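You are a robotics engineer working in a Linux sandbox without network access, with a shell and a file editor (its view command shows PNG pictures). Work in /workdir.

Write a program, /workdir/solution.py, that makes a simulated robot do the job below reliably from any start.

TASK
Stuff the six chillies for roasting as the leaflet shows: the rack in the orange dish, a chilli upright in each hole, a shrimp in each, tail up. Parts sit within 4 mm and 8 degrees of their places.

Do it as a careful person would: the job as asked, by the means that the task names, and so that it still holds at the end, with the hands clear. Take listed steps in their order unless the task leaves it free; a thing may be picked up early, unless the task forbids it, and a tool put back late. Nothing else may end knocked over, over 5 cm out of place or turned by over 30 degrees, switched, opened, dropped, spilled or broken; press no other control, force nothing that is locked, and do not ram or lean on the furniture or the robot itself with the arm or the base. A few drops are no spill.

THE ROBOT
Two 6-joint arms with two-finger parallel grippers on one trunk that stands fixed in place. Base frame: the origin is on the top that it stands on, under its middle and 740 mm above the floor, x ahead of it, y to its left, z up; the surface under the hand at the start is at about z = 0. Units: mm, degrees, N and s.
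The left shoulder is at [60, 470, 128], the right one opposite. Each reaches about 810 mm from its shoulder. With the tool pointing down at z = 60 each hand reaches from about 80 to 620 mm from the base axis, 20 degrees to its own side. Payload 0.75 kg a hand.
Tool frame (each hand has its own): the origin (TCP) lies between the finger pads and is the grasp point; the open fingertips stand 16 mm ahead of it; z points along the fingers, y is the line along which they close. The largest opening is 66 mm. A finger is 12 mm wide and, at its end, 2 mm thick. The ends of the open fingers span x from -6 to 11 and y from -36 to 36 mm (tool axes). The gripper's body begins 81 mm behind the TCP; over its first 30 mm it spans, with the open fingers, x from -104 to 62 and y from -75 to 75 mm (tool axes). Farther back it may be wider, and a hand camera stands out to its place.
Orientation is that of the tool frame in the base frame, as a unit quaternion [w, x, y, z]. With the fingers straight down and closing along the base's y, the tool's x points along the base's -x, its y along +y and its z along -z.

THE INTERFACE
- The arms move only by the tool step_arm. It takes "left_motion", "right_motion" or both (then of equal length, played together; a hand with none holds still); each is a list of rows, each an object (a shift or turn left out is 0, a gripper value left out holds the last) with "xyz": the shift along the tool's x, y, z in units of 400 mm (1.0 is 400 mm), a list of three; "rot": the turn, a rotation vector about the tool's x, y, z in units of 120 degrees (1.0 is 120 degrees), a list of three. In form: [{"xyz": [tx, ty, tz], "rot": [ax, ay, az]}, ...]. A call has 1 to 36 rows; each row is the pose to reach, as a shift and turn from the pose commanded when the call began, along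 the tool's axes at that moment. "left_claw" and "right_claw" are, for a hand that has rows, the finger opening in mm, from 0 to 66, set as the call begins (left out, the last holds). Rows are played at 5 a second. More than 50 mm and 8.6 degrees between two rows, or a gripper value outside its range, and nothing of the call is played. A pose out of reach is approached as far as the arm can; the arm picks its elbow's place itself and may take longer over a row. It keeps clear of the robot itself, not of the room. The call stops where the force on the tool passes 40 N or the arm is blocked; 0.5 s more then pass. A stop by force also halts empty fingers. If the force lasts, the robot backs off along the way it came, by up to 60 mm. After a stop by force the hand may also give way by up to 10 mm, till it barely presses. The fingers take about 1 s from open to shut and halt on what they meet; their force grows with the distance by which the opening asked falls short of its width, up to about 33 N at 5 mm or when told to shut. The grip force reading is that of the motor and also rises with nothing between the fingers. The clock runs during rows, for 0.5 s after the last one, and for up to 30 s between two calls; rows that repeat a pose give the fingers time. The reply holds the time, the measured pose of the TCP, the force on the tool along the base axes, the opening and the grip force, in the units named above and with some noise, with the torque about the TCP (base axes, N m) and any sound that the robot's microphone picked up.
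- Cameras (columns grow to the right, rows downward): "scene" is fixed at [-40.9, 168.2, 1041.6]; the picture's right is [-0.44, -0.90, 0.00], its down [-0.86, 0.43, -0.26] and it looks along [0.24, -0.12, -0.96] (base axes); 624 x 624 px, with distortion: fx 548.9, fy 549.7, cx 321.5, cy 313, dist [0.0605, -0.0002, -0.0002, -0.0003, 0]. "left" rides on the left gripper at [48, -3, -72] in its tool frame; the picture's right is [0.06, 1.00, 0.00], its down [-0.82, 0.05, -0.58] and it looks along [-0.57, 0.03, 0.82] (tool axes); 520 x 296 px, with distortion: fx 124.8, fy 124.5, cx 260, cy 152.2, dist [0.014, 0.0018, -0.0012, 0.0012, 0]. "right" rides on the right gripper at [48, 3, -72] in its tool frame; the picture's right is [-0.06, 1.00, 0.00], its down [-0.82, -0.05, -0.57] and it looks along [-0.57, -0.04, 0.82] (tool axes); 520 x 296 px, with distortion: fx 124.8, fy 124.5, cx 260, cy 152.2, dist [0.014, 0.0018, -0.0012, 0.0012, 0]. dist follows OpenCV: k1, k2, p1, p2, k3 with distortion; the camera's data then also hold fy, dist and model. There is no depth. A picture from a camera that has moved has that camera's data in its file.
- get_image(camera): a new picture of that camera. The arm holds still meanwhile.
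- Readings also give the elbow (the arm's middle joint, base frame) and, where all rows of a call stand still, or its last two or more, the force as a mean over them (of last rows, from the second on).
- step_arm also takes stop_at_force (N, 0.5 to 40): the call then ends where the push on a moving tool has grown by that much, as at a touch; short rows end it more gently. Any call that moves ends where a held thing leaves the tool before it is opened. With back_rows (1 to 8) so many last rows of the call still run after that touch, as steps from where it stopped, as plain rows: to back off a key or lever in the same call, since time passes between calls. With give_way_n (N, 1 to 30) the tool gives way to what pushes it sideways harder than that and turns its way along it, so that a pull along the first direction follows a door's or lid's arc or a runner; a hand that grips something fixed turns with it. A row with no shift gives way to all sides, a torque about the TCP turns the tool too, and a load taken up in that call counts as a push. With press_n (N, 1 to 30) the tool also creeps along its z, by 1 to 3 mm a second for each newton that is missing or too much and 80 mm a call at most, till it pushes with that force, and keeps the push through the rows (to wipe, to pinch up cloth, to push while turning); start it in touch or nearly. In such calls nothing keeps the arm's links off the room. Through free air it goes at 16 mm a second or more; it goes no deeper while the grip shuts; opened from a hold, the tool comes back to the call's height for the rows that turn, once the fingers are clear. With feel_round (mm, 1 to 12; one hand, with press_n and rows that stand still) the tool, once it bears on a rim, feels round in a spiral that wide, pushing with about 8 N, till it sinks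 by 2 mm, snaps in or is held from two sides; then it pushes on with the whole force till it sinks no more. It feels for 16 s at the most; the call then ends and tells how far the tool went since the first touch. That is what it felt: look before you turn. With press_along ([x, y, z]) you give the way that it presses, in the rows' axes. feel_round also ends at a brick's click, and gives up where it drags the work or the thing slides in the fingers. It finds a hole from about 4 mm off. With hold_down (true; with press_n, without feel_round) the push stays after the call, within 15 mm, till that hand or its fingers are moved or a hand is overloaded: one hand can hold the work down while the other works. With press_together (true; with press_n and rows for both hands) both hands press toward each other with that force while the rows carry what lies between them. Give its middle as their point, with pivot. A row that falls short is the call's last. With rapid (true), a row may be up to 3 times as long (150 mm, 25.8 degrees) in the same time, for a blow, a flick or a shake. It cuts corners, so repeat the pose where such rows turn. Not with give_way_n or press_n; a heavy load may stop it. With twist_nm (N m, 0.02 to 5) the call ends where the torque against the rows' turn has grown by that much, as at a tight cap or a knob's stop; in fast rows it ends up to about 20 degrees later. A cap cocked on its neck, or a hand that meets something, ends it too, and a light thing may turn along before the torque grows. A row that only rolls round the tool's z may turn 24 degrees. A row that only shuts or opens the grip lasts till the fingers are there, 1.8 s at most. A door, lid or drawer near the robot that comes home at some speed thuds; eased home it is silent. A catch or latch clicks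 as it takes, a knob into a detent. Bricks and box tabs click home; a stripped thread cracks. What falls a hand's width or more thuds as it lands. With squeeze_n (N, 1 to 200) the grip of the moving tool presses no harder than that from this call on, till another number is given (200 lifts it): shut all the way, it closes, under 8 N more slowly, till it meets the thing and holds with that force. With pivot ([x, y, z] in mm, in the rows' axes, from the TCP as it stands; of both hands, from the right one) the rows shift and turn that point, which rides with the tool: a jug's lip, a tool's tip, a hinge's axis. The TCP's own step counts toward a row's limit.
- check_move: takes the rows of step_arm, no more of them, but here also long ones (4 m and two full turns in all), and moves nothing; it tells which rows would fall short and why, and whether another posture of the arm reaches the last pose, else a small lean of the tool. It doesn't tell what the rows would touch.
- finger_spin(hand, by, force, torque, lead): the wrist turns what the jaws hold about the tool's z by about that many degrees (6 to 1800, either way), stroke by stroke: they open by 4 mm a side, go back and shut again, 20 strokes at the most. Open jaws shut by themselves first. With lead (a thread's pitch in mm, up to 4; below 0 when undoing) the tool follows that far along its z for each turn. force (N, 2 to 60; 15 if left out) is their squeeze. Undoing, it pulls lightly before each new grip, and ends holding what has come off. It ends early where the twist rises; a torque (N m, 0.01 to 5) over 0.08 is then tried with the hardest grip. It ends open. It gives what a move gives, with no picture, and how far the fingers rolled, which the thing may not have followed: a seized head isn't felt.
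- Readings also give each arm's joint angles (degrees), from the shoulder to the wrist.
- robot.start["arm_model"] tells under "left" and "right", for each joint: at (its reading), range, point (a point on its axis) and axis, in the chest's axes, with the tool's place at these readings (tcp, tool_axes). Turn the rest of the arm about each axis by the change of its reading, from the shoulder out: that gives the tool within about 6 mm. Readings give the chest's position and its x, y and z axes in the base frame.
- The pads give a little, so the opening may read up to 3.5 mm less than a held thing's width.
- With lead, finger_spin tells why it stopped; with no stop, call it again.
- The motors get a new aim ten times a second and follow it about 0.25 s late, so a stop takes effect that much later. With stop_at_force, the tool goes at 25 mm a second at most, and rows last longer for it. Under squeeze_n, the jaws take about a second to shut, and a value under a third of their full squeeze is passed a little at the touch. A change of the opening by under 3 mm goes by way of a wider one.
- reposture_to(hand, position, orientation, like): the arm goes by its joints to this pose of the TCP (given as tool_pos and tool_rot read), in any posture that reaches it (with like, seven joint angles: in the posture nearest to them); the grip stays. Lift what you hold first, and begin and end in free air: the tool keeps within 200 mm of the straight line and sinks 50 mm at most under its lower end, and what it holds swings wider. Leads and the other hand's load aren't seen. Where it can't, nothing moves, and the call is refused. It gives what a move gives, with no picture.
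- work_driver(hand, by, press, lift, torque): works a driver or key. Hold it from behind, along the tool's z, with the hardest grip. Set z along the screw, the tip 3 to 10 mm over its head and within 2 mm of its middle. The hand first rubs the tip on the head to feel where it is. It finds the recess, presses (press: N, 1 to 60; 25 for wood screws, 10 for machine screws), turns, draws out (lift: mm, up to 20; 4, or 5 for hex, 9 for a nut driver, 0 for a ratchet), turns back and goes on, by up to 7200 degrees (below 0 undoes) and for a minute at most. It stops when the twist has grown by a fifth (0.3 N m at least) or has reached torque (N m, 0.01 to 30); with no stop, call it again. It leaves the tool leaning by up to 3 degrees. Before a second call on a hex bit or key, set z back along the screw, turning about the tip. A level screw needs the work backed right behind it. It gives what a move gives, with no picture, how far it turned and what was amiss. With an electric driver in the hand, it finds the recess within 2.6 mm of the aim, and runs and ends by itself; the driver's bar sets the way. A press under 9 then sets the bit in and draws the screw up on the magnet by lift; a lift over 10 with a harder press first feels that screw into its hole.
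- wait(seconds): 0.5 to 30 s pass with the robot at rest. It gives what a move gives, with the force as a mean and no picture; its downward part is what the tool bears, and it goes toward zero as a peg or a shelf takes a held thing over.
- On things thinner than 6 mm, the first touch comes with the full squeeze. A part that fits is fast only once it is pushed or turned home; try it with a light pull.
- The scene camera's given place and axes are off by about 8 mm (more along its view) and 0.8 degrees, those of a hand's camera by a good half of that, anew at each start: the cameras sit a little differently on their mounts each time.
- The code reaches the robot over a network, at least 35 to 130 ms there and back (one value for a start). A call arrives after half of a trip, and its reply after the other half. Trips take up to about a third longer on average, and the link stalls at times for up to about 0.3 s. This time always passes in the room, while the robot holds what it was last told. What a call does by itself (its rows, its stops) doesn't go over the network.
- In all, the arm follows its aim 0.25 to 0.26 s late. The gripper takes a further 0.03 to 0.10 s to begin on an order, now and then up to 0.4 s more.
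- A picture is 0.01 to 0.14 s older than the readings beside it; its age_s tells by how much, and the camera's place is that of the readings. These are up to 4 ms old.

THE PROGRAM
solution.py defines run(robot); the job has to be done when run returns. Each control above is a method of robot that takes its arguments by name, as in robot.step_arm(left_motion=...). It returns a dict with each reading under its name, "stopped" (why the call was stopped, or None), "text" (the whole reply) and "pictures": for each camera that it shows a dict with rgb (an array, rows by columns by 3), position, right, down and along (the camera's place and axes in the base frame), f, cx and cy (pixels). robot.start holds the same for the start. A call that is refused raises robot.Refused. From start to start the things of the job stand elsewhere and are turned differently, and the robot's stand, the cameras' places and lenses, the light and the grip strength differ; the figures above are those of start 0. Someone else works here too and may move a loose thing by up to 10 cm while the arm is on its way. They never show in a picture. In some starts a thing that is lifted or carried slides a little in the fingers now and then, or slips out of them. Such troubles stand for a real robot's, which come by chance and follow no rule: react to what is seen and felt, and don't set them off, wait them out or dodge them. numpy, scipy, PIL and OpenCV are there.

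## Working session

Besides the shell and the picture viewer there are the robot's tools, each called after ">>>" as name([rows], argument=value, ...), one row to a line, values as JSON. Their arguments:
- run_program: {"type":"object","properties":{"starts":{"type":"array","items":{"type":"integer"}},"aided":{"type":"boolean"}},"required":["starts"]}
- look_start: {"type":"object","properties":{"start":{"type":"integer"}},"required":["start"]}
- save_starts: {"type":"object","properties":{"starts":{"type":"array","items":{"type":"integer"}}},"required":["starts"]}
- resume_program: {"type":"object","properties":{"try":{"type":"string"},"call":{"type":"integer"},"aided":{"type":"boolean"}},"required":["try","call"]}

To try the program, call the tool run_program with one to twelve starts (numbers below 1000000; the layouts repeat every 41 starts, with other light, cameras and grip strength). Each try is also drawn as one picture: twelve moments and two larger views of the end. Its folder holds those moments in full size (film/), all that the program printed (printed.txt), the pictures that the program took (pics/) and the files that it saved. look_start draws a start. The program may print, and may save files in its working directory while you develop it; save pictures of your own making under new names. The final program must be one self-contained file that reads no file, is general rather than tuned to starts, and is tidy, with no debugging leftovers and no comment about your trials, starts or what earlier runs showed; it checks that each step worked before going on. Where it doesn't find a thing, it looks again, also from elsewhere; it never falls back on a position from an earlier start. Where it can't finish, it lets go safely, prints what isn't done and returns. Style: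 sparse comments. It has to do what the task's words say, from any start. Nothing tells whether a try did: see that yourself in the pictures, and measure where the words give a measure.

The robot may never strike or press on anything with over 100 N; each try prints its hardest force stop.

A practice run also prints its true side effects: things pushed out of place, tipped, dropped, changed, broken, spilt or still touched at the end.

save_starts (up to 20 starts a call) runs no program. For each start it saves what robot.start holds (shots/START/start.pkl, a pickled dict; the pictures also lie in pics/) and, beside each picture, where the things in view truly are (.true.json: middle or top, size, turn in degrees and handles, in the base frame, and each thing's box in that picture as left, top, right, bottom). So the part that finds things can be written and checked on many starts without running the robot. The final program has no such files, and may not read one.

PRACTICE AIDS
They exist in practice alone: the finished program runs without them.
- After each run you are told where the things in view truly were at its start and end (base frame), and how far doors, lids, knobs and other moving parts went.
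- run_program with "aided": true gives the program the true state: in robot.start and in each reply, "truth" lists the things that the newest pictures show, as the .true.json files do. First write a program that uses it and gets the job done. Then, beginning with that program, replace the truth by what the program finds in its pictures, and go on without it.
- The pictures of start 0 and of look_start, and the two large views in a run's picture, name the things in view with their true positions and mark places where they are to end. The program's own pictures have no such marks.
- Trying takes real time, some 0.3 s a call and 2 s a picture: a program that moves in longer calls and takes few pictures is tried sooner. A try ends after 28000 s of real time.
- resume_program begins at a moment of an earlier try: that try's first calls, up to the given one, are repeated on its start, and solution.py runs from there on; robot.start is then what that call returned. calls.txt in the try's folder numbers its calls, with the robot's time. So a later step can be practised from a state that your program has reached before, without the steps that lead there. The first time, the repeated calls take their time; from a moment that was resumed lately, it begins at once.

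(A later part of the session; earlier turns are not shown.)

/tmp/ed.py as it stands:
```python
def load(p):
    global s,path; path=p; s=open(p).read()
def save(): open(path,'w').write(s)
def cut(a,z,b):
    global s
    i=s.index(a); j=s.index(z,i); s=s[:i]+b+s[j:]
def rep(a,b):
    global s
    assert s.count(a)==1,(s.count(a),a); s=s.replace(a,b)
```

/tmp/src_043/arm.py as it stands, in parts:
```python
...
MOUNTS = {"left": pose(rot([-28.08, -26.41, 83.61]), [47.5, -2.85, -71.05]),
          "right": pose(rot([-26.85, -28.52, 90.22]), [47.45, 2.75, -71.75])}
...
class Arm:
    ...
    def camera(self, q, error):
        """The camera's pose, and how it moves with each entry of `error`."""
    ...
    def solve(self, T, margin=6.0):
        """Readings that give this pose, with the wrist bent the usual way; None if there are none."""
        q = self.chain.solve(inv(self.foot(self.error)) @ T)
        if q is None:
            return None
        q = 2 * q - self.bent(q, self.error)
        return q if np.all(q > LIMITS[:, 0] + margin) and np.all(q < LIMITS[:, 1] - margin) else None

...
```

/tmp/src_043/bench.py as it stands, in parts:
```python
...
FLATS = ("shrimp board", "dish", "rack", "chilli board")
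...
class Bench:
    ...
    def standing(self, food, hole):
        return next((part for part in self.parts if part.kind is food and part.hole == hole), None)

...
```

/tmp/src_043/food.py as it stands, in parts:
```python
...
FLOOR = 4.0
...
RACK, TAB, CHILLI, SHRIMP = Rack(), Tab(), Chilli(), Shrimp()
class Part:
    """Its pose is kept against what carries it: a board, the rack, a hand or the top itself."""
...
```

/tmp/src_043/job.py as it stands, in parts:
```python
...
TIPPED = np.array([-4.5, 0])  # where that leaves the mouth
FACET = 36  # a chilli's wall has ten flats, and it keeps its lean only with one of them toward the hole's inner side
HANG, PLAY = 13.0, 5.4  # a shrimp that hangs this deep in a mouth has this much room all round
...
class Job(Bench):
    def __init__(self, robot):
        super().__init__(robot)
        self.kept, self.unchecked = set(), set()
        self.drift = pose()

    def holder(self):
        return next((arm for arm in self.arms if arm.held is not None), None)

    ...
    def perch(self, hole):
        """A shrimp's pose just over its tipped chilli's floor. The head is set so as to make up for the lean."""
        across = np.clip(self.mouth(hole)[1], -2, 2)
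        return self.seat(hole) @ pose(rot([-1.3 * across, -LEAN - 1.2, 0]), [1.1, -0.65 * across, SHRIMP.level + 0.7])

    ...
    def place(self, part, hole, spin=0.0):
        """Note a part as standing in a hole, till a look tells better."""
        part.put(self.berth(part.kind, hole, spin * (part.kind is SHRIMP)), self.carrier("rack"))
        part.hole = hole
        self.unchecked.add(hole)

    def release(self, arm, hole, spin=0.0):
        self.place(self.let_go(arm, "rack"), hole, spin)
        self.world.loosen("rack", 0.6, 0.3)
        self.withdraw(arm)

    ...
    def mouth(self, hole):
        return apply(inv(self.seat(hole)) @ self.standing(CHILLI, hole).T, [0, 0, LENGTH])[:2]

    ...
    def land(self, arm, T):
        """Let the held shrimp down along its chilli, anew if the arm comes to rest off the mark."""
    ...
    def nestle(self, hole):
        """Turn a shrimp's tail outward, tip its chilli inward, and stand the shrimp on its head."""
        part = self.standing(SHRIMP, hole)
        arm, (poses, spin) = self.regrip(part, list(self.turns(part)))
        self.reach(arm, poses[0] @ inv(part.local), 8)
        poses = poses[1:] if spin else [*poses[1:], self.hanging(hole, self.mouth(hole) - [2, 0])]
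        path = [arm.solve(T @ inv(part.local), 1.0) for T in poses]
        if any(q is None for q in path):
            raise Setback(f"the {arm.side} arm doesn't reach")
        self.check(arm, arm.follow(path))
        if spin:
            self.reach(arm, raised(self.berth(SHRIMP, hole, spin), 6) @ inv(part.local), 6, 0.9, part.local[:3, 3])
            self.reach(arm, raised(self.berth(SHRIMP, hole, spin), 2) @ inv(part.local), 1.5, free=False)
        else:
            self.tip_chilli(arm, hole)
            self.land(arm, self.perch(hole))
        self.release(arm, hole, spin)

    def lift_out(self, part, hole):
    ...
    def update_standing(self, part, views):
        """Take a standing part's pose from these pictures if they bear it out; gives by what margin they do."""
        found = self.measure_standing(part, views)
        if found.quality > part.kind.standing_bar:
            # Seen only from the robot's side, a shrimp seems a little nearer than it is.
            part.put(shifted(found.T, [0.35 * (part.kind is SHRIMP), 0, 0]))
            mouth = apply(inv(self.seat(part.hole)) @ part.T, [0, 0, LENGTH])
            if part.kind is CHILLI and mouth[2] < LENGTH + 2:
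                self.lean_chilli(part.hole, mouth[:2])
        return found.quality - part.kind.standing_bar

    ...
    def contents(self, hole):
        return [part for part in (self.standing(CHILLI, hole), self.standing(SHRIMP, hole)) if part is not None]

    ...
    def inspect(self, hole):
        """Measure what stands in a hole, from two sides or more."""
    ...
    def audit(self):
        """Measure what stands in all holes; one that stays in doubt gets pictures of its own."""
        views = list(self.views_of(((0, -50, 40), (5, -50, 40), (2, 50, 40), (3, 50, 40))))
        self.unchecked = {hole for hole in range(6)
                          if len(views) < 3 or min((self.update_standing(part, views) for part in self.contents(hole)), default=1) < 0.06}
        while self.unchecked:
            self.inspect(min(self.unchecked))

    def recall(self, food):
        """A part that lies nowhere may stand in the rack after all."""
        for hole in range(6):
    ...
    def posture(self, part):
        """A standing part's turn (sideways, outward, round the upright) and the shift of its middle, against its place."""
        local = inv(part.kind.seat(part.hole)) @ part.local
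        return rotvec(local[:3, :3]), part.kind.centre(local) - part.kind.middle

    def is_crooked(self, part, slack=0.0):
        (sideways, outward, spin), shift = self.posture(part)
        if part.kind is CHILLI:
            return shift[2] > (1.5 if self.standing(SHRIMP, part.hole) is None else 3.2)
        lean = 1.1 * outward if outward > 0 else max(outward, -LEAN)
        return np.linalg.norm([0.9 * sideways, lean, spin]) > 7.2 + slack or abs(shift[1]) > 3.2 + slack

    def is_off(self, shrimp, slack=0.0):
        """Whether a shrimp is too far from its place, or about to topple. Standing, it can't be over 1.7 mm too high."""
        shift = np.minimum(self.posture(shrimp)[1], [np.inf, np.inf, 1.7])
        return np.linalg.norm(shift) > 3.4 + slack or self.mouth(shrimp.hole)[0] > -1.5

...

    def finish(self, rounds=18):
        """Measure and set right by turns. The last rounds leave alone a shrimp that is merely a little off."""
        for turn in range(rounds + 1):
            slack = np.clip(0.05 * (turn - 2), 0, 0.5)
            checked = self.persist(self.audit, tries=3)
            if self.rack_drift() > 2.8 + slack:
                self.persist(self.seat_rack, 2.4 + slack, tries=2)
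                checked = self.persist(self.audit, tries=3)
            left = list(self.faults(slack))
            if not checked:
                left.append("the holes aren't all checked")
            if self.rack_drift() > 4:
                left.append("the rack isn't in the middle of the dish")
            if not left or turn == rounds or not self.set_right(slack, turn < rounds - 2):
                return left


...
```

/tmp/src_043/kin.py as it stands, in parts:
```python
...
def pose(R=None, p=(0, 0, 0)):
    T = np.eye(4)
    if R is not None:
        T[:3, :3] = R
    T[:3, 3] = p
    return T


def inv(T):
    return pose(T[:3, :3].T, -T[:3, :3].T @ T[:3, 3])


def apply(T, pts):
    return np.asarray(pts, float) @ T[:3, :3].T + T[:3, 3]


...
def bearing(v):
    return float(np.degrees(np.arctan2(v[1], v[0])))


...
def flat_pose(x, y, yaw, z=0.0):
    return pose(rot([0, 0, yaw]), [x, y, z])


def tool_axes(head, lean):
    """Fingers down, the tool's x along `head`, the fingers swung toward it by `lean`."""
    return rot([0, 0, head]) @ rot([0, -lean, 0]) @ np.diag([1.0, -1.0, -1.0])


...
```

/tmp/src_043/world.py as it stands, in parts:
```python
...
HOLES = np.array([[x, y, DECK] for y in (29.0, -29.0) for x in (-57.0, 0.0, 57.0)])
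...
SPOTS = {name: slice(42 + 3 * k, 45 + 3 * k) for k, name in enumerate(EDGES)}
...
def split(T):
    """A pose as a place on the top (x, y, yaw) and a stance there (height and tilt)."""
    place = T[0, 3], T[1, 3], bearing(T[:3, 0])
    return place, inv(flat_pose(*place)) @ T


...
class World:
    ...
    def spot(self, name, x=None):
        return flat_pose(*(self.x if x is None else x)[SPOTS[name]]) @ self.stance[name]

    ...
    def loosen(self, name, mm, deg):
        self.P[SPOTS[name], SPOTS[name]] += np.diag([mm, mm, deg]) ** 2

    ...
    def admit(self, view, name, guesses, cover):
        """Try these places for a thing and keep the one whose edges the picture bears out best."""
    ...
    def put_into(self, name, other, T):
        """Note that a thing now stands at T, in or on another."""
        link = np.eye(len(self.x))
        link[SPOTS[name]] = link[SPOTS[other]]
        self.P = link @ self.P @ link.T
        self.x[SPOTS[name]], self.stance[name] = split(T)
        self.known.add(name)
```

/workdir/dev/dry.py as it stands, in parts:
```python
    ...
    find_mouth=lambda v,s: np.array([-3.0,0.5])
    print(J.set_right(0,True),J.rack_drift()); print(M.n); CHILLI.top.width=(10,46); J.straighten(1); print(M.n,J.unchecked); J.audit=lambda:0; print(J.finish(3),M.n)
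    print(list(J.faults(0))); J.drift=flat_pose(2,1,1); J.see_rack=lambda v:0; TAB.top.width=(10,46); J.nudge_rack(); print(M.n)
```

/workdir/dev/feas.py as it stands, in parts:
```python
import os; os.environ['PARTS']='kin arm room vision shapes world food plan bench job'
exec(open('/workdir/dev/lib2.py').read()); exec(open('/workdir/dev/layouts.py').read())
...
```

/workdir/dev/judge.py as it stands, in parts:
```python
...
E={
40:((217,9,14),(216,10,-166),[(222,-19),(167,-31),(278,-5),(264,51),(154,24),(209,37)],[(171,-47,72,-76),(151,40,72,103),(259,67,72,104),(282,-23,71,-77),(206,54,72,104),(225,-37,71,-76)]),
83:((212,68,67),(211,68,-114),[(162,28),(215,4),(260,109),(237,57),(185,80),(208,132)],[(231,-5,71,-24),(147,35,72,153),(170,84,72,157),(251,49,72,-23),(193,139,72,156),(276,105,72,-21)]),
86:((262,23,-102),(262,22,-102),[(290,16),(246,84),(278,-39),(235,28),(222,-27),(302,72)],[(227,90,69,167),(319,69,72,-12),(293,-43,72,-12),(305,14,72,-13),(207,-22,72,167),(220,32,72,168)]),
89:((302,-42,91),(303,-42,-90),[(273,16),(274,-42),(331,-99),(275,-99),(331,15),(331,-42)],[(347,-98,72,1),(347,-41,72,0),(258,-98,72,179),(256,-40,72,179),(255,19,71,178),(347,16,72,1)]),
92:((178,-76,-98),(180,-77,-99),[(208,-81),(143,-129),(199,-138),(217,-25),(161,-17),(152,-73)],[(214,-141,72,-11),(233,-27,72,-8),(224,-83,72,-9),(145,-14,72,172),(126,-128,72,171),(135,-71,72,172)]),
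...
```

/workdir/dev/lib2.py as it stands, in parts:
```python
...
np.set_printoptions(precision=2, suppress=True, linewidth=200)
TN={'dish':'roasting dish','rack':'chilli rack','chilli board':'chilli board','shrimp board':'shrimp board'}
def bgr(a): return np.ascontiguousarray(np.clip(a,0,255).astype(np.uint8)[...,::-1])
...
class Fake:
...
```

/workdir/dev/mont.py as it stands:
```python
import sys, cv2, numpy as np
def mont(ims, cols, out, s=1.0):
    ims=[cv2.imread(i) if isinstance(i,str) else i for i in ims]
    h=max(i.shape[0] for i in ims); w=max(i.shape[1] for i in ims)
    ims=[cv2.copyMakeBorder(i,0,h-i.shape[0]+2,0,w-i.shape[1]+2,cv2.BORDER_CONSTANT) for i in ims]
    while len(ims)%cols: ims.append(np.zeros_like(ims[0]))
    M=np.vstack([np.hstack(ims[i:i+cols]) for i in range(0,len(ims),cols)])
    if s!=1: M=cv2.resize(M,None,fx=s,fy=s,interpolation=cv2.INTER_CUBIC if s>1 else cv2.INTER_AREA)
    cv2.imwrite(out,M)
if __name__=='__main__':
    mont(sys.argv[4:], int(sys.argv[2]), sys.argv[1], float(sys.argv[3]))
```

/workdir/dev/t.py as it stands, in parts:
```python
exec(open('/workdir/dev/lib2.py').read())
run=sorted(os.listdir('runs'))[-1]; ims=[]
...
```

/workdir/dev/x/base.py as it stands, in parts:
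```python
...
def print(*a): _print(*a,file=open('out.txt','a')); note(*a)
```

View /workdir/runs/043_start98/film.png

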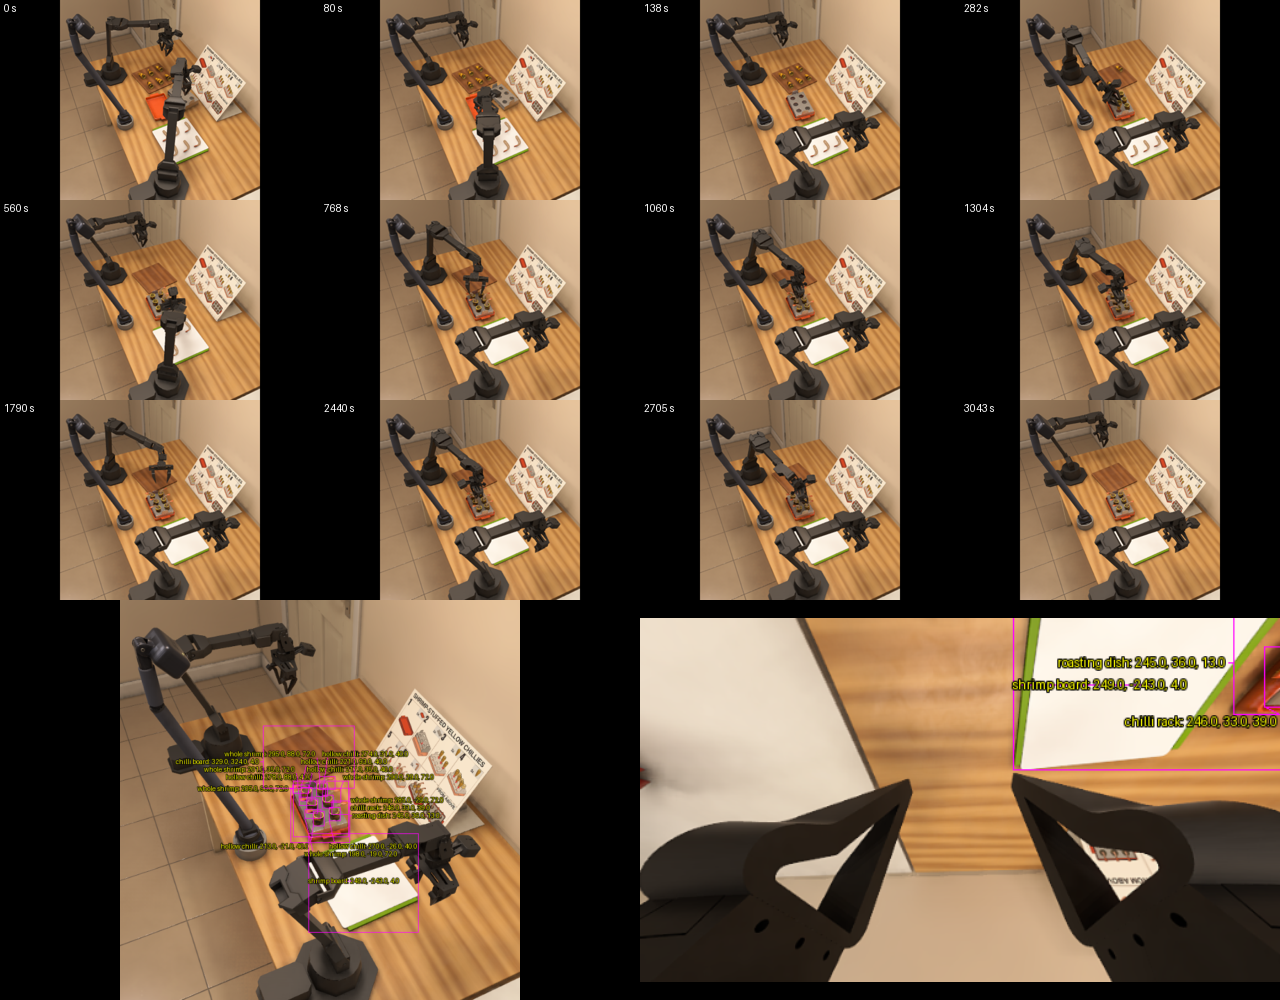

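```bash
cd /workdir; cat runs/043_start89/pics/000_left.json; echo; cat runs/043_start89/pics/003_right.json; echo; sed -n '/^class View/,/def pixels/p' src/vision.py; cat src/world.py | sed -n '60,247p'; tail -45 runs/043_start89/calls.txt | tr '\n' ';'; ls shots | head -50 | tr '\n' ' '
```

```text
{"position": [282.7, 120.9, 283.3], "right": [-0.0533, 0.9985, 0.0142], "down": [0.822, 0.0359, 0.5684], "along": [0.567, 0.0419, -0.8226], "f": 124.8, "cx": 260.0, "cy": 152.2, "fy": 124.5, "dist": [0.014, 0.0018, -0.0012, 0.0012, 0], "model": "radial", "age_s": 0.048}
{"position": [268.2, -284.8, 367.6], "right": [0.0617, 0.9981, -0.0005], "down": [0.8171, -0.0502, 0.5742], "along": [0.5731, -0.0357, -0.8188], "f": 124.8, "cx": 260.0, "cy": 152.2, "fy": 124.5, "dist": [0.014, 0.0018, -0.0012, 0.0012, 0], "model": "radial", "age_s": 0.026}
class View:
    """A picture from a hand's camera, whose pose is C."""

    def __init__(self, arm, pic):
        self.arm, self.opening = arm, arm.opening
        self.rgb = np.asarray(pic["rgb"], np.float32)
        self.soft = cv2.GaussianBlur(self.rgb, (0, 0), 0.6)
        self.size = np.array(self.rgb.shape[1::-1])
        self.focal = np.array([pic["f"], pic.get("fy", pic["f"])], float)
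        self.centre = np.array([pic["cx"], pic["cy"]], float)
        self.dist = np.asarray(pic.get("dist", np.zeros(5)), float)
        axes = Rotation.from_matrix(np.array([pic["right"], pic["down"], pic["along"]], float).T).as_matrix()
        self.q = arm.chain.nearest(pose(axes, pic["position"]) @ inv(MOUNTS[arm.side]), arm.q)
        self.C = arm.camera(self.q, arm.error)[0]
        self.mask_fingers()

    def from_hand(self):
        """The same picture, with the tool's frame for the world's."""
        view = copy(self)
        view.C = self.arm.mount
        return view

    def project(self, pts):
        z = np.maximum(pts[..., 2], 0.3 * np.hypot(pts[..., 0], pts[..., 1]) + 1e-6)
        x, y = pts[..., 0] / z, pts[..., 1] / z
        k1, k2, p1, p2, k3 = self.dist
        r2 = x * x + y * y
        k = 1 + r2 * (k1 + r2 * (k2 + r2 * k3))
        u = x * k + 2 * p1 * x * y + p2 * (r2 + 2 * x * x)
        v = y * k + p1 * (r2 + 2 * y * y) + 2 * p2 * x * y
        return np.stack([u, v], -1) * self.focal + self.centre

    def pixels(self, pts):
    seen = np.bincount(ways, minlength=4) >= least
    return int(seen.sum()) if seen[::2].any() and seen[1::2].any() else int(seen.any())


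class World:
    """One Kalman filter over the errors of both arms and the places of dish, rack and boards."""

    def __init__(self, arms):
        self.arms = arms
        self.P = np.diag(np.r_[ERROR_SPREAD, ERROR_SPREAD, np.ones(3 * len(EDGES) + 6)] ** 2)
        self.x = np.zeros(len(self.P))
        self.stance = dict.fromkeys(EDGES, pose())
        self.known = set()

    def spot(self, name, x=None):
        return flat_pose(*(self.x if x is None else x)[SPOTS[name]]) @ self.stance[name]

    def keep(self, x, P):
        self.x, self.P = x, P
        for arm in self.arms:
            arm.error = x[ARMS[arm.side]].copy()

    def loosen(self, name, mm, deg):
        self.P[SPOTS[name], SPOTS[name]] += np.diag([mm, mm, deg]) ** 2

    def camera(self, view, x):
        C, own = view.arm.camera(view.q, x[ARMS[view.arm.side]])
        J = np.zeros((6, len(x)))
        J[:, ARMS[view.arm.side]], J[:, JITTER] = own, np.eye(6)
        return C @ twist(x[JITTER]), J

    def relative(self, name, C, J, x):
        """How the camera moves against a thing, for each entry of the state."""
        J = J.copy()
        J[:, SPOTS[name]] = -np.c_[shift_columns(C)[:, :2], turn_columns(C, UP[None], self.spot(name, x)[:3, 3])]
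        return J

    @staticmethod
    def solve(x0, P, x, J, miss, weight):
        """One step of the iterated update."""
        H = J.T @ (J * weight[:, None])
        after = np.linalg.solve(np.eye(len(x)) + P @ H, P)
        return x0 + after @ (J.T @ (weight * miss) + H @ (x - x0)), (after + after.T) / 2

    def seat_camera(self, view):
        """Find how the camera sits on the hand, from the outline of the fingers."""
        arm, edges = view.arm, finger_edges(view.opening)
        seat = np.arange(len(self.x))[ARMS[arm.side]][SEAT]
        x, P = self.x.copy(), self.P
        grey = view.soft.mean(axis=2)
        if P[seat[-1], seat[-1]] > 4:
            bright = cv2.GaussianBlur(np.sqrt(np.minimum(view.soft.max(axis=2), 140)), (0, 0), 1.5)
            pts, _, normal = view.trace(edges, inv(arm.mount))

            def score(twists):
                px = view.project(untwisted(pts, twists))
                return (sample(bright, px - 2 * normal) - sample(bright, px + 2 * normal)).sum(1)

            x[seat] += best_of_draws(score, 1.5 * P[np.ix_(seat, seat)], draws=200)
        for reach in (4, 3, 2, 2):
            pts, px, normal = view.trace(edges, inv(MOUNTS[arm.side] @ twist(x[seat])))
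            offset, contrast = find_edges(grey, px, -normal, reach)
            J = np.zeros((len(px), len(x)))
            J[:, seat] = view.slopes(pts, -normal)
            x, P = self.solve(self.x, self.P, x, J, offset, (contrast > 14) / (1 + (4 * offset / reach) ** 2) / 0.6 ** 2)
        found = np.mean((contrast > 14) & (np.abs(offset) < 0.6)) > 0.6
        if found:
            self.keep(x, P)
            view.C = arm.camera(view.q, arm.error)[0]
            view.mask_fingers()
        return found

    def in_sight(self, view, name, C, x, cover):
        T, edges = self.spot(name, x), EDGES[name]
        pts, px, _ = view.trace(edges, inv(C) @ T)
        distance = np.linalg.norm(pts, axis=1)
        ok = view.clear(px, 4) & (pts[:, 2] > 0.4 * distance) & (C[2, 3] - T[2, 3] - edges[:, 0, 2] > 0.3 * distance)
        if name in SILHOUETTES:
            outside = ((apply(inv(T), C[:3, 3]) - edges[:, 0]) * np.cross(edges[:, 1], UP)).sum(1) > 10
            ok &= outside == (edges[:, 0, 2] < 5)
        if ok.any():
            ok[ok] = ~cover(name).hides(C[:3, 3], apply(T, edges[ok, 0]))
        return edges[ok]

    def match(self, view, names, x0, P0, cover):
        """The state that lays these things' edges on the picture, and for each the edges in sight and which were met."""
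        x, P = x0.copy(), P0
        C, J = self.camera(view, x)
        parts = {name: self.in_sight(view, name, C, x, cover) for name in names}
        parts = {name: edges for name, edges in parts.items() if len(edges) >= 12}
        if not parts:
            return x, P, {}
        traces = {name: view.trace(edges, inv(C) @ self.spot(name, x)) for name, edges in parts.items()}
        links = {name: self.relative(name, C, J, x) for name in parts}
        rows = np.vstack([view.slopes(traces[name][0], traces[name][2]) @ links[name] for name in parts])
        doubt = np.sqrt(np.percentile(((rows @ P) * rows).sum(1), 80))
        if doubt > 1.5:
            values, vectors = np.linalg.eigh(P)
            root = vectors * np.sqrt(np.maximum(values, 0))
            basis = root @ np.linalg.svd(rows @ root, full_matrices=False)[2][:9].T

            def score(Z):
                return sum(view.edge_strength(view.project(untwisted(pts[::2], Z @ (links[name] @ basis).T)), normal[::2]).sum(1)
                           for name, (pts, _, normal) in traces.items())

            x = x + basis @ best_of_draws(score, 1.3 * np.eye(9))
        for reach in (4, 4, 3, 2, 2):
            C, J = self.camera(view, x)
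            rows, misses, weights, tally = [], [], [], {}
            for name, edges in parts.items():
                pts, px, normal = view.trace(edges, inv(C) @ self.spot(name, x))
                offset, contrast = find_edges(view.redness if name == "dish" else view.soft, px, normal, reach)
                clear = view.clear(px)
                good = clear & (contrast > 0.07)
                rows.append(view.slopes(pts, normal) @ self.relative(name, C, J, x))
                misses.append(offset)
                weights.append(good / (1 + (4 * offset / reach) ** 2))
                tally[name] = edges[clear], (good & (np.abs(offset) < 0.8))[clear]
            x, P = self.solve(x0, P0, x, np.vstack(rows), np.concatenate(misses), np.concatenate(weights))
        return x, P, tally

    def prior(self):
        x, P = self.x.copy(), self.P.copy()
        x[JITTER], P[JITTER], P[:, JITTER] = 0, 0, 0
        P[JITTER, JITTER] = np.diag([0.05, 0.05, 0.05, 0.3, 0.3, 0.3]) ** 2
        return x, P

    def absorb(self, view, cover):
        """Learn from a picture. Gives the things that it shows where they were thought, and those that it misses there."""
        def attempt(x, P):
            x, P, tally = self.match(view, names, x, P, cover)
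            return x, P, tally, {name: (met.sum() + 2) / (len(met) + 4) for name, (_, met) in tally.items()}

        names, missed = sorted(self.known), set()
        while True:
            x, P, tally, share = attempt(*self.prior())
            if share.get("rack", 1) < 0.72:
                start, loose = self.prior()
                loose[SPOTS["rack"], SPOTS["rack"]] += np.diag([3, 3, 2.0]) ** 2
                nudged = attempt(start, loose)
                if nudged[3].get("rack", 0) > max(share["rack"] + 0.12, 0.65):
                    x, P, tally, share = nudged
            worst = min(share, key=share.get, default=None)
            if worst is None or share[worst] > 0.5:
                break
            names.remove(worst)
            if len(tally[worst][1]) > 40:
                missed.add(worst)
        if tally:
            own = ARMS[view.arm.side]
            P[own, own] += np.diag(np.r_[ERROR_SPREAD[:15] * 0.01, np.zeros(6)] ** 2)
            self.keep(x, P)
        view.C = self.camera(view, x)[0]
        return {name for name, (edges, met) in tally.items() if sides_met(edges, met, 3) >= 2}, missed

    def admit(self, view, name, guesses, cover):
        """Try these places for a thing and keep the one whose edges the picture bears out best."""
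        spot, best = SPOTS[name], None
        for guess in guesses:
            x, P = self.prior()
            x[spot], P[spot], P[:, spot] = guess, 0, 0
            C, J = self.camera(view, x)
            pts, _, normal = view.trace(EDGES[name], inv(C) @ self.spot(name, x))
            rows = view.slopes(pts, normal) @ self.relative(name, C, J, x)
            link = np.eye(len(x))
            link[spot] = -np.linalg.lstsq(rows[:, spot], rows, rcond=None)[0]
            link[spot, spot] = 0
            P = link @ P @ link.T
            P[spot, spot] += np.diag([5, 5, 3.0]) ** 2
            x, P, tally = self.match(view, [name], x, P, cover)
            if tally:
                edges, met = tally[name]
                merit = met.sum() * met.mean()
                if met.sum() >= 28 and met.mean() > 0.68 and sides_met(edges, met, 5) >= 3 and (best is None or merit > best[0]):
                    best = (merit, x, P)
        if best is not None:
            self.keep(*best[1:])
            self.known.add(name)
            view.C = self.camera(view, self.x)[0]
        return best is not None

    def put_into(self, name, other, T):
        """Note that a thing now stands at T, in or on another."""
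        link = np.eye(len(self.x))
        link[SPOTS[name]] = link[SPOTS[other]]
        self.P = link @ self.P @ link.T
        self.x[SPOTS[name]], self.stance[name] = split(T)
        self.known.add(name)
1934 3509.2 s get_image;1935 3510.6 s step_arm;1936 3512.0 s step_arm;1937 3513.5 s step_arm;1938 3516.5 s step_arm;1939 3518.1 s step_arm;1940 3519.2 s step_arm;1941 3519.3 s get_image;1942 3521.1 s step_arm;1943 3521.2 s get_image;1944 3522.5 s step_arm;1945 3523.8 s step_arm;1946 3525.2 s step_arm;1947 3526.8 s step_arm;1948 3528.5 s step_arm;1949 3529.9 s step_arm;1950 3535.9 s step_arm;1951 3535.9 s get_image;1952 3537.9 s step_arm;1953 3538.0 s get_image;1954 3542.6 s step_arm;1955 3542.7 s get_image;1956 3544.5 s step_arm;1957 3544.6 s get_image;1958 3559.6 s step_arm;1959 3559.6 s get_image;1960 3563.8 s step_arm;1961 3563.9 s get_image;1962 3568.5 s step_arm;1963 3568.6 s get_image;1964 3572.8 s step_arm;1965 3572.9 s get_image;1966 3577.3 s step_arm;1967 3577.4 s get_image;1968 3581.6 s step_arm;1969 3581.7 s get_image;1970 3586.2 s step_arm;1971 3586.2 s get_image;1972 3590.5 s step_arm;1973 3590.5 s get_image;1974 3595.0 s step_arm;1975 3595.0 s get_image;1976 3599.7 s step_arm;1977 3599.7 s get_image;1978 3604.4 s step_arm;0 1 10 11 12 13 14 15 16 17 18 19 2 20 21 22 23 24 25 26 27 28 29 3 30 31 32 33 34 35 36 37 38 39 4 5 6 7 8 9 
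```

```bash
cd /workdir; export OMP_NUM_THREADS=1; cat > dev/re43.py <<'EOF'
import os; os.environ['PARTS']='kin arm room vision shapes world food plan bench job'
exec(open('/workdir/dev/lib2.py').read()); cv2.setNumThreads(1)
from judge import E
start=pickle.load(open('/workdir/shots/0/start.pkl','rb'))
def run_one(s,last):
    d=f'/workdir/runs/043_start{s}/pics'; P=sorted((int(os.path.basename(f).split('_')[0]),f) for f in glob.glob(d+'/*_[lr]*.json')); P=[p for p in P if p[0]>0]
    J=Job(Fake(start)); W=J.world; arms={a.side:a for a in J.arms}; idle={a:a.solve(pose(tool_axes(180,0),[300,a.chain.shoulder[1],220])) for a in J.arms}
    def setq(f):
        arm=arms['left' if 'left' in f else 'right']; j=json.load(open(f)); axes=Rotation.from_matrix(np.array([j['right'],j['down'],j['along']],float).T).as_matrix()
        for a in J.arms: a.q=idle[a]
        T=pose(axes,j['position'])@inv(MOUNTS[arm.side]); q=arm.chain.solve(T); arm.q=arm.q if q is None else q; return arm,j,T
    def look(f):
        arm,j,_=setq(f); j['rgb']=cv2.imread(f[:-4]+'png')[...,::-1]
        J.robot.get_image=lambda camera:{'pictures':{camera:j}}; return J.look(arm)
    for k,f in P[:16]:
        v=look(f)
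        for n in FLATS:
            if n not in W.known and (W.known or n==FLATS[0]): J.admit(v,n)
    J.charted=True; dish,rack,_,_=E[s]; D=W.x[SPOTS['dish']]
    if 'dish' not in W.known or np.hypot(*(D[:2]-dish[:2]))>25: W.x[SPOTS['dish']]=D=np.array(dish,float)
    T=flat_pose(*(D[:2]+np.subtract(rack,dish)[:2]),rack[2],FLOOR); T=flat_pose(*T[:2,3],bearing(np.sign(T[0,1])*T[:3,0]),FLOOR)
    W.put_into('rack','dish',T); W.loosen('rack',4,2); W.known-={'dish','shrimp board'}; J.seated=True
    for food in(CHILLI,SHRIMP):
        for h in range(6): J.parts.append(Part(food,pose,pose())); J.place(J.parts[-1],h)
    ev=[]
    for k,f in P[100:]:
        arm,j,T=setq(f); T=arm.T; L=inv(W.spot('rack'))@T; C=inv(W.spot('rack'))@arm.camera(arm.q,arm.error)[0]
        dist=np.linalg.norm(HOLES+[0,0,30]-C[:3,3],axis=1); tip=apply(L,[0,0,40]); hd=np.linalg.norm((HOLES-tip)[:,:2],axis=1)
        held=hd.min()<20 and 100<L[2,3]<128 and L[2,2]<-0.8
        ev.append((k,f,'n' if held else 'v',int(hd.argmin()),arm.side[0]))
    groups=[];cur=[];nest=[]
    for i,e in enumerate(ev):
        if e[2]=='n':
            if len(cur)>=5: groups.append((nest,cur[:-1])); nest=[]
            if cur or not nest: nest.append(f'{e[3]}{e[4]}')
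            else: nest[-1]+='.'
            cur=[]
        else: cur.append(e)
    groups.append((nest,cur))
    for nest,g in groups[-last:]:
        W.loosen('rack',1,0.5); vs=[look(e[1]) for e in g]; o=[]
        for h in range(6):
            m=min(J.update_standing(p,vs[:4]) for p in J.contents(h)); sh=J.standing(SHRIMP,h); (sw,ow,sp),x=J.posture(sh)
            o.append(f"{J.mouth(h)[0]:4.1f}/{ow:3.0f}/{sp:2.0f} {x[0]:4.1f},{x[1]*(-1 if h<3 else 1):4.1f}"+('*' if J.is_crooked(sh) else 'o' if J.is_off(sh) else ' ')+('?' if m<.06 else ' '))
        print(s,g[0][0],len(g),g[0][4],'|'.join(o),' '.join(nest[-7:]),flush=True)
for a in sys.argv[1:]:
    s,n=map(int,a.split(':'))
    try: run_one(s,n)
    except Exception as e: import traceback; print(s,traceback.format_exc()[-400:])
EOF
(timeout 150 python dev/re43.py 89:12 83:2 86:2 92:1 40:1 > /tmp/r1.txt 2>&1 & timeout 150 python dev/re43.py 98:12 104:1 107:1 95:1 101:1 > /tmp/r2.txt 2>&1; wait); cat /tmp/r1.txt /tmp/r2.txt
```

```text
89 1315 13 r -3.8/ -5/-0 -3.4, 0.0o?|-0.4/ -4/-2  2.7, 2.3o?|-4.0/ -5/-0 -3.4,-0.0o?|-1.9/ -3/ 1  0.2,-0.9 ?|-0.8/ -1/ 0 -0.3,-2.8o |-4.0/ -6/ 0 -2.1,-1.9   0l. 2r.. 1r.. 5r.
89 1406 13 l -0.8/ -0/ 0  3.3,-4.9*?| 1.2/  4/ 2  5.2, 0.9o?|-3.7/ -6/ 1 -0.7, 0.2  |-3.5/ -7/-3 -1.8,-2.2  |-4.6/  1/-1 -0.4,-1.6  |-2.9/ -5/ 0 -0.7,-1.9   0l. 3l. 4l..
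89 1477 10 r -4.1/ -7/-2 -3.5, 1.0o?|-4.3/ -9/-4 -0.9, 1.1*?|-3.9/ -6/ 1 -0.7, 0.2 ?|-4.3/ -6/-0 -2.0,-1.9 ?|-4.0/  1/-1  0.1,-1.9  |-1.2/ -5/-0  1.2,-2.3o  0l. 1r..
89 1544 10 r -3.5/ -6/ 0 -1.3,-2.2 ?|-4.8/ -7/-1 -1.6,-0.1 ?|-3.8/ -5/ 2 -1.7,-2.1* |-4.0/ -6/-1 -1.6,-2.1 ?|-2.3/  4/-2  1.4,-2.6  | 2.1/  7/ 1  5.8,-0.5*  0r. 5r.
89 1582 13 r -3.0/ -6/-0 -1.0,-2.4 ?|-4.7/ -7/-1 -1.5,-0.2 ?|-3.8/ -5/ 2 -1.7,-2.1*?|-3.2/ -5/ 1 -1.1,-1.9 ?|-0.5/  6/-2  2.8,-2.8o?|-1.6/ -4/-1 -0.3,-3.8*  5r.
89 1648 15 r -1.7/ -5/-0  0.2,-2.8 ?|-4.6/ -8/-4 -1.2, 0.9 ?|-3.5/ -5/ 2 -1.1,-1.6 ?|-1.6/ -3/-0  0.4,-2.6 ?| 2.0/  4/-2  5.2,-1.0o?| 2.0/  5/ 0  4.9,-0.9o  5r. 4r.
89 1763 10 r -4.7/ -8/-0 -1.7, 0.4  |-4.6/ -8/-1 -1.6,-0.1  |-1.4/ -2/ 2  0.6,-1.0o?|-3.9/ -6/-1 -1.6,-1.1 ?|-0.6/  1/-0  1.0,-3.9*?|-1.2/ -3/-1 -1.5, 1.8o  0l. 3l. 5r. 4r.
89 1845 14 r -5.0/ -8/ 0 -2.2, 0.4 ?|-4.9/ -9/-5 -1.7, 1.4*?|-4.9/ -6/ 3 -2.8,-2.7*?|-2.4/ -4/ 0 -0.2,-1.0 ?|-2.7/ -4/-2 -2.3,-3.2o?| 2.1/  7/ 1  5.5,-0.8*  2r. 5r. 4r...
89 1891 12 r -4.8/ -8/-0 -2.2, 0.3  |-4.9/ -7/-0 -2.3,-0.5  |-4.9/ -6/ 3 -2.6,-2.3*?|-1.6/ -3/-0  0.4,-0.9 ?|-1.6/ -4/-2 -1.4,-3.0o?|-4.4/ -7/-1 -2.4,-1.4   5r.
89 1939 12 r -4.9/ -8/-0 -1.9, 0.4  |-4.9/ -7/-1 -2.4,-0.3 ?|-4.9/ -6/ 3 -2.6,-2.3*?|-3.6/ -5/-2 -1.6,-3.8*?|-1.0/ -3/-1 -0.9,-2.7o |-4.4/ -7/-2 -2.4,-1.6   3r.
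89 1987 12 r -4.7/ -8/-0 -2.3, 0.4  |-4.9/ -8/-3 -1.9, 0.8 ?|-5.0/ -6/ 3 -2.6,-2.3*?|-2.6/ -4/-1 -0.6,-3.1o?|-1.5/ -3/-3 -1.0,-4.7*?|-4.4/ -7/-2 -2.4,-1.5   4r.
89 2029 14 r -4.7/ -8/-0 -2.2, 0.4 ?|-4.8/ -8/-4 -2.2, 0.9 ?|-4.9/ -6/ 3 -2.9,-2.5*?|-1.8/ -3/-1  0.2,-3.6*?|-3.1/ -6/-2 -0.4,-2.1  |-4.4/ -8/-1 -1.9,-1.5   4r.
83 804 4 l -4.9/ -6/ 0 -3.2,-0.4* |-4.3/ -6/ 1 -2.1, 1.0  |-2.6/ -4/ 1 -0.1, 1.9  |-3.5/ -5/ 0 -2.1,-1.1  |-4.8/ -7/-0 -2.9, 0.6o?|-3.6/ -5/-4 -1.7,-1.7   0l.
83 830 4 l -4.0/ -6/ 1 -1.8,-1.9  |-4.3/ -6/ 1 -2.1, 1.2  |-1.4/ -3/ 0  1.1, 2.3o |-3.5/ -6/-0 -2.0,-1.4  |-4.6/ -7/ 0 -3.0, 0.8o |-3.5/ -5/-4 -1.6,-1.7   0l.
86 1101 4 l -0.9/ -3/ 0  1.1,-0.1o |-5.1/ -6/-2 -3.1,-0.2o |-4.6/ -7/-0 -2.0, 0.3  |-2.4/  2/-0  1.4,-1.2  |-4.8/ -7/ 0 -3.1,-0.6o |-4.0/ -6/-2 -2.3,-2.5o  4l.
98 1196 4 l -0.3/ -1/ 0  1.5,-3.3* |-1.5/ -1/ 1  0.3,-3.0o |-4.5/ -6/ 1 -3.1, 0.6o |-4.3/ -7/-1 -3.2, 0.9o |-3.3/ -6/ 3 -1.3, 0.7  |-4.5/ -7/-1 -2.9,-1.2o  3l. 5l.. 4l.
98 1307 6 l  2.1/  4/-0  5.5,-0.2o |-1.2/  6/ 3  3.3,-0.7* |-4.6/ -7/-0 -2.5,-0.2  |-4.4/ -8/ 1 -2.4, 0.4  | 0.1/ -1/ 2  1.6, 1.2o?|-4.7/ -7/-2 -3.1,-2.4o  0l. 2l. 1l.. 3l. 5l.
98 1402 4 l -1.4/ -3/-0  0.3,-3.0o |-3.5/ -4/-3 -2.2, 3.1o |-4.5/ -6/-0 -2.6,-0.2  |-4.2/ -8/ 0 -2.7, 0.7  |-4.0/  2/ 2  0.6,-0.8  |-4.6/ -7/ 0 -3.2, 2.6o  0l. 1l. 5l. 4l..
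98 1473 4 l -4.0/ -6/ 0 -2.1,-1.7  |-1.6/ -2/ 0  0.6,-0.0  |-4.7/ -6/-0 -2.9,-0.2  |-4.4/ -8/-0 -3.0, 0.3o |-1.9/  4/ 1  2.3,-1.0  |-4.7/ -7/ 1 -2.3, 1.7   0l. 1l. 5l.
98 1505 6 l -3.8/ -5/ 1 -1.9,-2.1  | 1.3/  3/ 2  5.3,-2.5o |-4.7/ -7/-0 -2.8,-0.2  |-4.3/ -7/ 0 -3.2, 0.6o |-1.3/  4/ 1  2.7,-0.9o |-4.7/ -7/ 0 -2.4, 1.5   1l..
98 1556 4 l -2.7/ -5/ 1 -1.0,-2.9o |-4.0/ -5/-2 -2.2, 1.4  |-4.8/ -7/-0 -3.0,-0.5o |-4.5/ -7/ 0 -3.3, 0.5o |-4.9/ -7/-0 -3.2,-1.4o?|-4.7/ -7/ 2 -2.5, 2.1o  1l. 4l.
98 1581 6 l -2.0/ -3/ 1 -0.5,-2.6  |-4.1/ -5/-1 -2.3, 1.6  |-4.6/ -7/-0 -3.2,-0.3o |-4.3/ -8/ 0 -2.9, 0.7o |-4.6/ -6/ 0 -2.8, 2.3o?|-4.4/ -7/ 1 -2.4, 2.1o  4l.
98 1610 4 l  1.5/  5/ 2  5.5, 1.3* |-2.3/ -2/-1 -1.1, 3.1o |-0.9/  3/-1  3.4, 4.6* |-2.8/ -6/-0 -1.8, 1.9  |-4.6/ -5/-1 -3.1, 2.5o |-3.6/ -6/ 2 -1.5, 3.6*  4l.
98 1710 4 l -4.3/ -6/-1 -1.5,-0.2  | 0.4/  4/ 0  4.6, 3.5* |-4.2/ -6/ 0 -3.7,-1.2o |-0.7/ -4/ 0  0.2, 2.6o |-4.8/ -6/ 0 -3.4, 0.6o |-4.7/ -7/ 1 -2.7, 2.2o  0l. 2l. 5l. 4l..
98 1782 6 l -4.2/ -6/-1 -1.6,-0.1  |-5.1/ -6/-3 -3.7, 2.0o |-4.3/ -6/-1 -1.7, 2.6o | 2.5/  9/ 2  5.5, 0.9* |-4.8/ -6/ 0 -3.5, 0.5o |-4.6/ -7/ 2 -2.7, 2.3o  2l. 1l. 3l..
98 1888 6 l -3.8/ -5/-1 -1.4, 0.1  | 1.4/  7/ 3  5.9,-2.4* |-4.1/ -6/-1 -1.8, 2.7o |-3.4/ -6/-3 -2.5,-3.0o |-4.7/ -6/ 0 -2.7, 0.8 ?|-4.2/ -7/-2 -3.5,-2.1o  1l. 3l. 5l. 4l.
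98 1918 6 l -3.2/ -5/-1 -0.9,-0.0  |-4.7/ -6/-1 -2.6, 0.9  |-4.0/ -6/-1 -1.7, 2.7o |-3.5/ -6/-3 -2.7,-3.0o |-4.9/ -7/ 0 -2.8, 0.7  |-4.3/ -7/-1 -3.4,-1.7o  1l.
104 1072 4 r -2.3/ -1/-2  0.1, 2.6  |-4.5/ -6/-0 -2.1, 1.0  |-3.2/ -5/-1 -0.8, 0.8  |-2.6/ -5/ 1 -0.3, 1.8  |-3.7/ -6/-2 -1.4,-2.0  |-4.2/ -6/ 2 -2.0, 1.6   1r.
107 1085 4 r -4.0/ -7/-0 -1.5,-1.4  |-4.6/ -6/-0 -2.5, 0.6  |-4.3/ -5/ 2 -2.6,-1.0  |-2.6/ -4/ 0 -1.2,-0.2  |-4.7/ -7/ 1 -2.2,-1.0  |-4.9/ -6/-1 -2.8,-0.2   4r.
95 696 6 l -4.8/ -7/-0 -2.6,-0.6  |-5.0/ -6/ 0 -2.0,-0.6  |-3.4/ -6/ 1 -1.0, 1.5  |-3.9/ -5/-0 -3.4, 0.0o?|-4.4/ -6/-1 -2.3,-1.0 ?|-1.6/ -3/ 0  0.3, 0.0   4l.
101 832 4 l -4.8/ -6/-1 -2.3, 0.2  |-5.1/ -7/-2 -2.3,-0.8  |-3.7/ -5/-0 -1.3, 1.4  |-4.4/ -8/-1 -2.3, 0.2  |-2.0/ -4/-1  0.2,-0.3  |-3.8/ -6/-0 -1.9,-0.4   0l. 2l. 1l. 4l..
```

```bash
cd /workdir; export OMP_NUM_THREADS=1; cat >> /tmp/ed.py <<'EOF'
load('src/job.py')
rep('''        self.drift = pose()

    def holder''','''        self.drift = pose()
        self.trims, self.newly_set = {}, {}

    def holder''')
rep('''            self.land(arm, self.perch(hole))
        self.release(arm, hole, spin)
''','''            trim = self.trims.setdefault((arm, hole // 3), np.zeros(2))
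            self.land(arm, self.perch(hole) @ pose(None, [*trim, 0]))
            self.newly_set[hole] = trim
        self.release(arm, hole, spin)

    def trim_aims(self):
        """An arm errs alike along a row: shift its aim against where the shrimps that it last set have come to rest."""
        while self.newly_set:
            hole, trim = self.newly_set.popitem()
            shrimp = self.standing(SHRIMP, hole)
            if shrimp is not None:
                miss = np.clip(self.posture(shrimp)[1][:2] - PERCHED, [-1.5, -3], [0.8, 3])
                trim[:] = np.clip(trim - miss * [0.28, 0.15], [-0.7, -2], [1, 2])
''')
rep('''FACET = 36 ''','''PERCHED = np.array([-1.9, 0])  # and where the shrimp's middle, against its place
FACET = 36 ''')
rep('''        while self.unchecked:
            self.inspect(min(self.unchecked))

''','''        while self.unchecked:
            self.inspect(min(self.unchecked))
        self.trim_aims()

''')
rep("[0.35 * (part.kind is SHRIMP), 0, 0]","[0.3 * (part.kind is SHRIMP), 0, 0]")
rep("> 3.4 + slack or self.mouth","> 3.25 + slack or self.mouth")
rep("def finish(self, rounds=18):","def finish(self, rounds=22):")
rep("np.clip(0.05 * (turn - 2), 0, 0.5)","np.clip(0.045 * (turn - 3), 0, 0.6)")
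save()
EOF
python /tmp/ed.py && head -9 /tmp/ed_old.py > /tmp/ed.py; diff /tmp/src_043/job.py src/job.py; dev/build.sh
sed -i 's/    print(J.set_right(0,True),J.rack_drift()); print(M.n);/    print(J.set_right(0,True),J.rack_drift()); print(J.newly_set); [J.standing(SHRIMP,h).put(J.berth(SHRIMP,h)@pose(None,[-3,2,0])) for h in range(6)]; print(J.posture(J.standing(SHRIMP,4))); J.trim_aims(); print(J.trims,J.newly_set); J.nestle(4); print(M.n);/' dev/dry.py; timeout 100 python dev/dry.py 037_53 2>&1 | tail -10; python -m pyflakes solution.py 2>/dev/null | head; cp -r src /tmp/src_044; cp solution.py /tmp/solution_044.py
```

```text
7a8
> PERCHED = np.array([-1.9, 0])  # and where the shrimp's middle, against its place
45a47
>         self.trims, self.newly_set = {}, {}
542c544,546
<             self.land(arm, self.perch(hole))
---
>             trim = self.trims.setdefault((arm, hole // 3), np.zeros(2))
>             self.land(arm, self.perch(hole) @ pose(None, [*trim, 0]))
>             self.newly_set[hole] = trim
544a549,557
>     def trim_aims(self):
>         """An arm errs alike along a row: shift its aim against where the shrimps that it last set have come to rest."""
>         while self.newly_set:
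>             hole, trim = self.newly_set.popitem()
>             shrimp = self.standing(SHRIMP, hole)
>             if shrimp is not None:
>                 miss = np.clip(self.posture(shrimp)[1][:2] - PERCHED, [-1.5, -3], [0.8, 3])
>                 trim[:] = np.clip(trim - miss * [0.28, 0.15], [-0.7, -2], [1, 2])
> 
584c597
<             part.put(shifted(found.T, [0.35 * (part.kind is SHRIMP), 0, 0]))
---
>             part.put(shifted(found.T, [0.3 * (part.kind is SHRIMP), 0, 0]))
630a644
>         self.trim_aims()
656c670
<         return np.linalg.norm(shift) > 3.4 + slack or self.mouth(shrimp.hole)[0] > -1.5
---
>         return np.linalg.norm(shift) > 3.25 + slack or self.mouth(shrimp.hole)[0] > -1.5
765c779
<     def finish(self, rounds=18):
---
>     def finish(self, rounds=22):
768c782
<             slack = np.clip(0.05 * (turn - 2), 0, 0.5)
---
>             slack = np.clip(0.045 * (turn - 3), 0, 0.6)
5 [0.26 0.09] [ 2.  40.   8.   0.   7.1 -2.1 67. ] [-0.5  7.4 -0.3] [ 6.  -1.3 -2. ]
True 1.2472108620656812
{0: array([0., 0.]), 2: array([0., 0.]), 3: array([0., 0.]), 5: array([0., 0.]), 4: array([0., 0.])}
(array([-0.65, -3.91, -0.  ]), array([-5.62,  2.44,  0.91]))
{(<__main__.Arm object at 0x7fc312a67890>, 0): array([ 0.84, -0.73]), (<__main__.Arm object at 0x7fc312a67890>, 1): array([ 1. , -1.1])} {}
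95
106 {0, 1, 2, 3, 4, 5}
[] 186
[]
196
```

```bash
cd /workdir; cmp solution.py /tmp/solution_044.py && echo same; wc -l solution.py
```

```text
same
2463 solution.py
```

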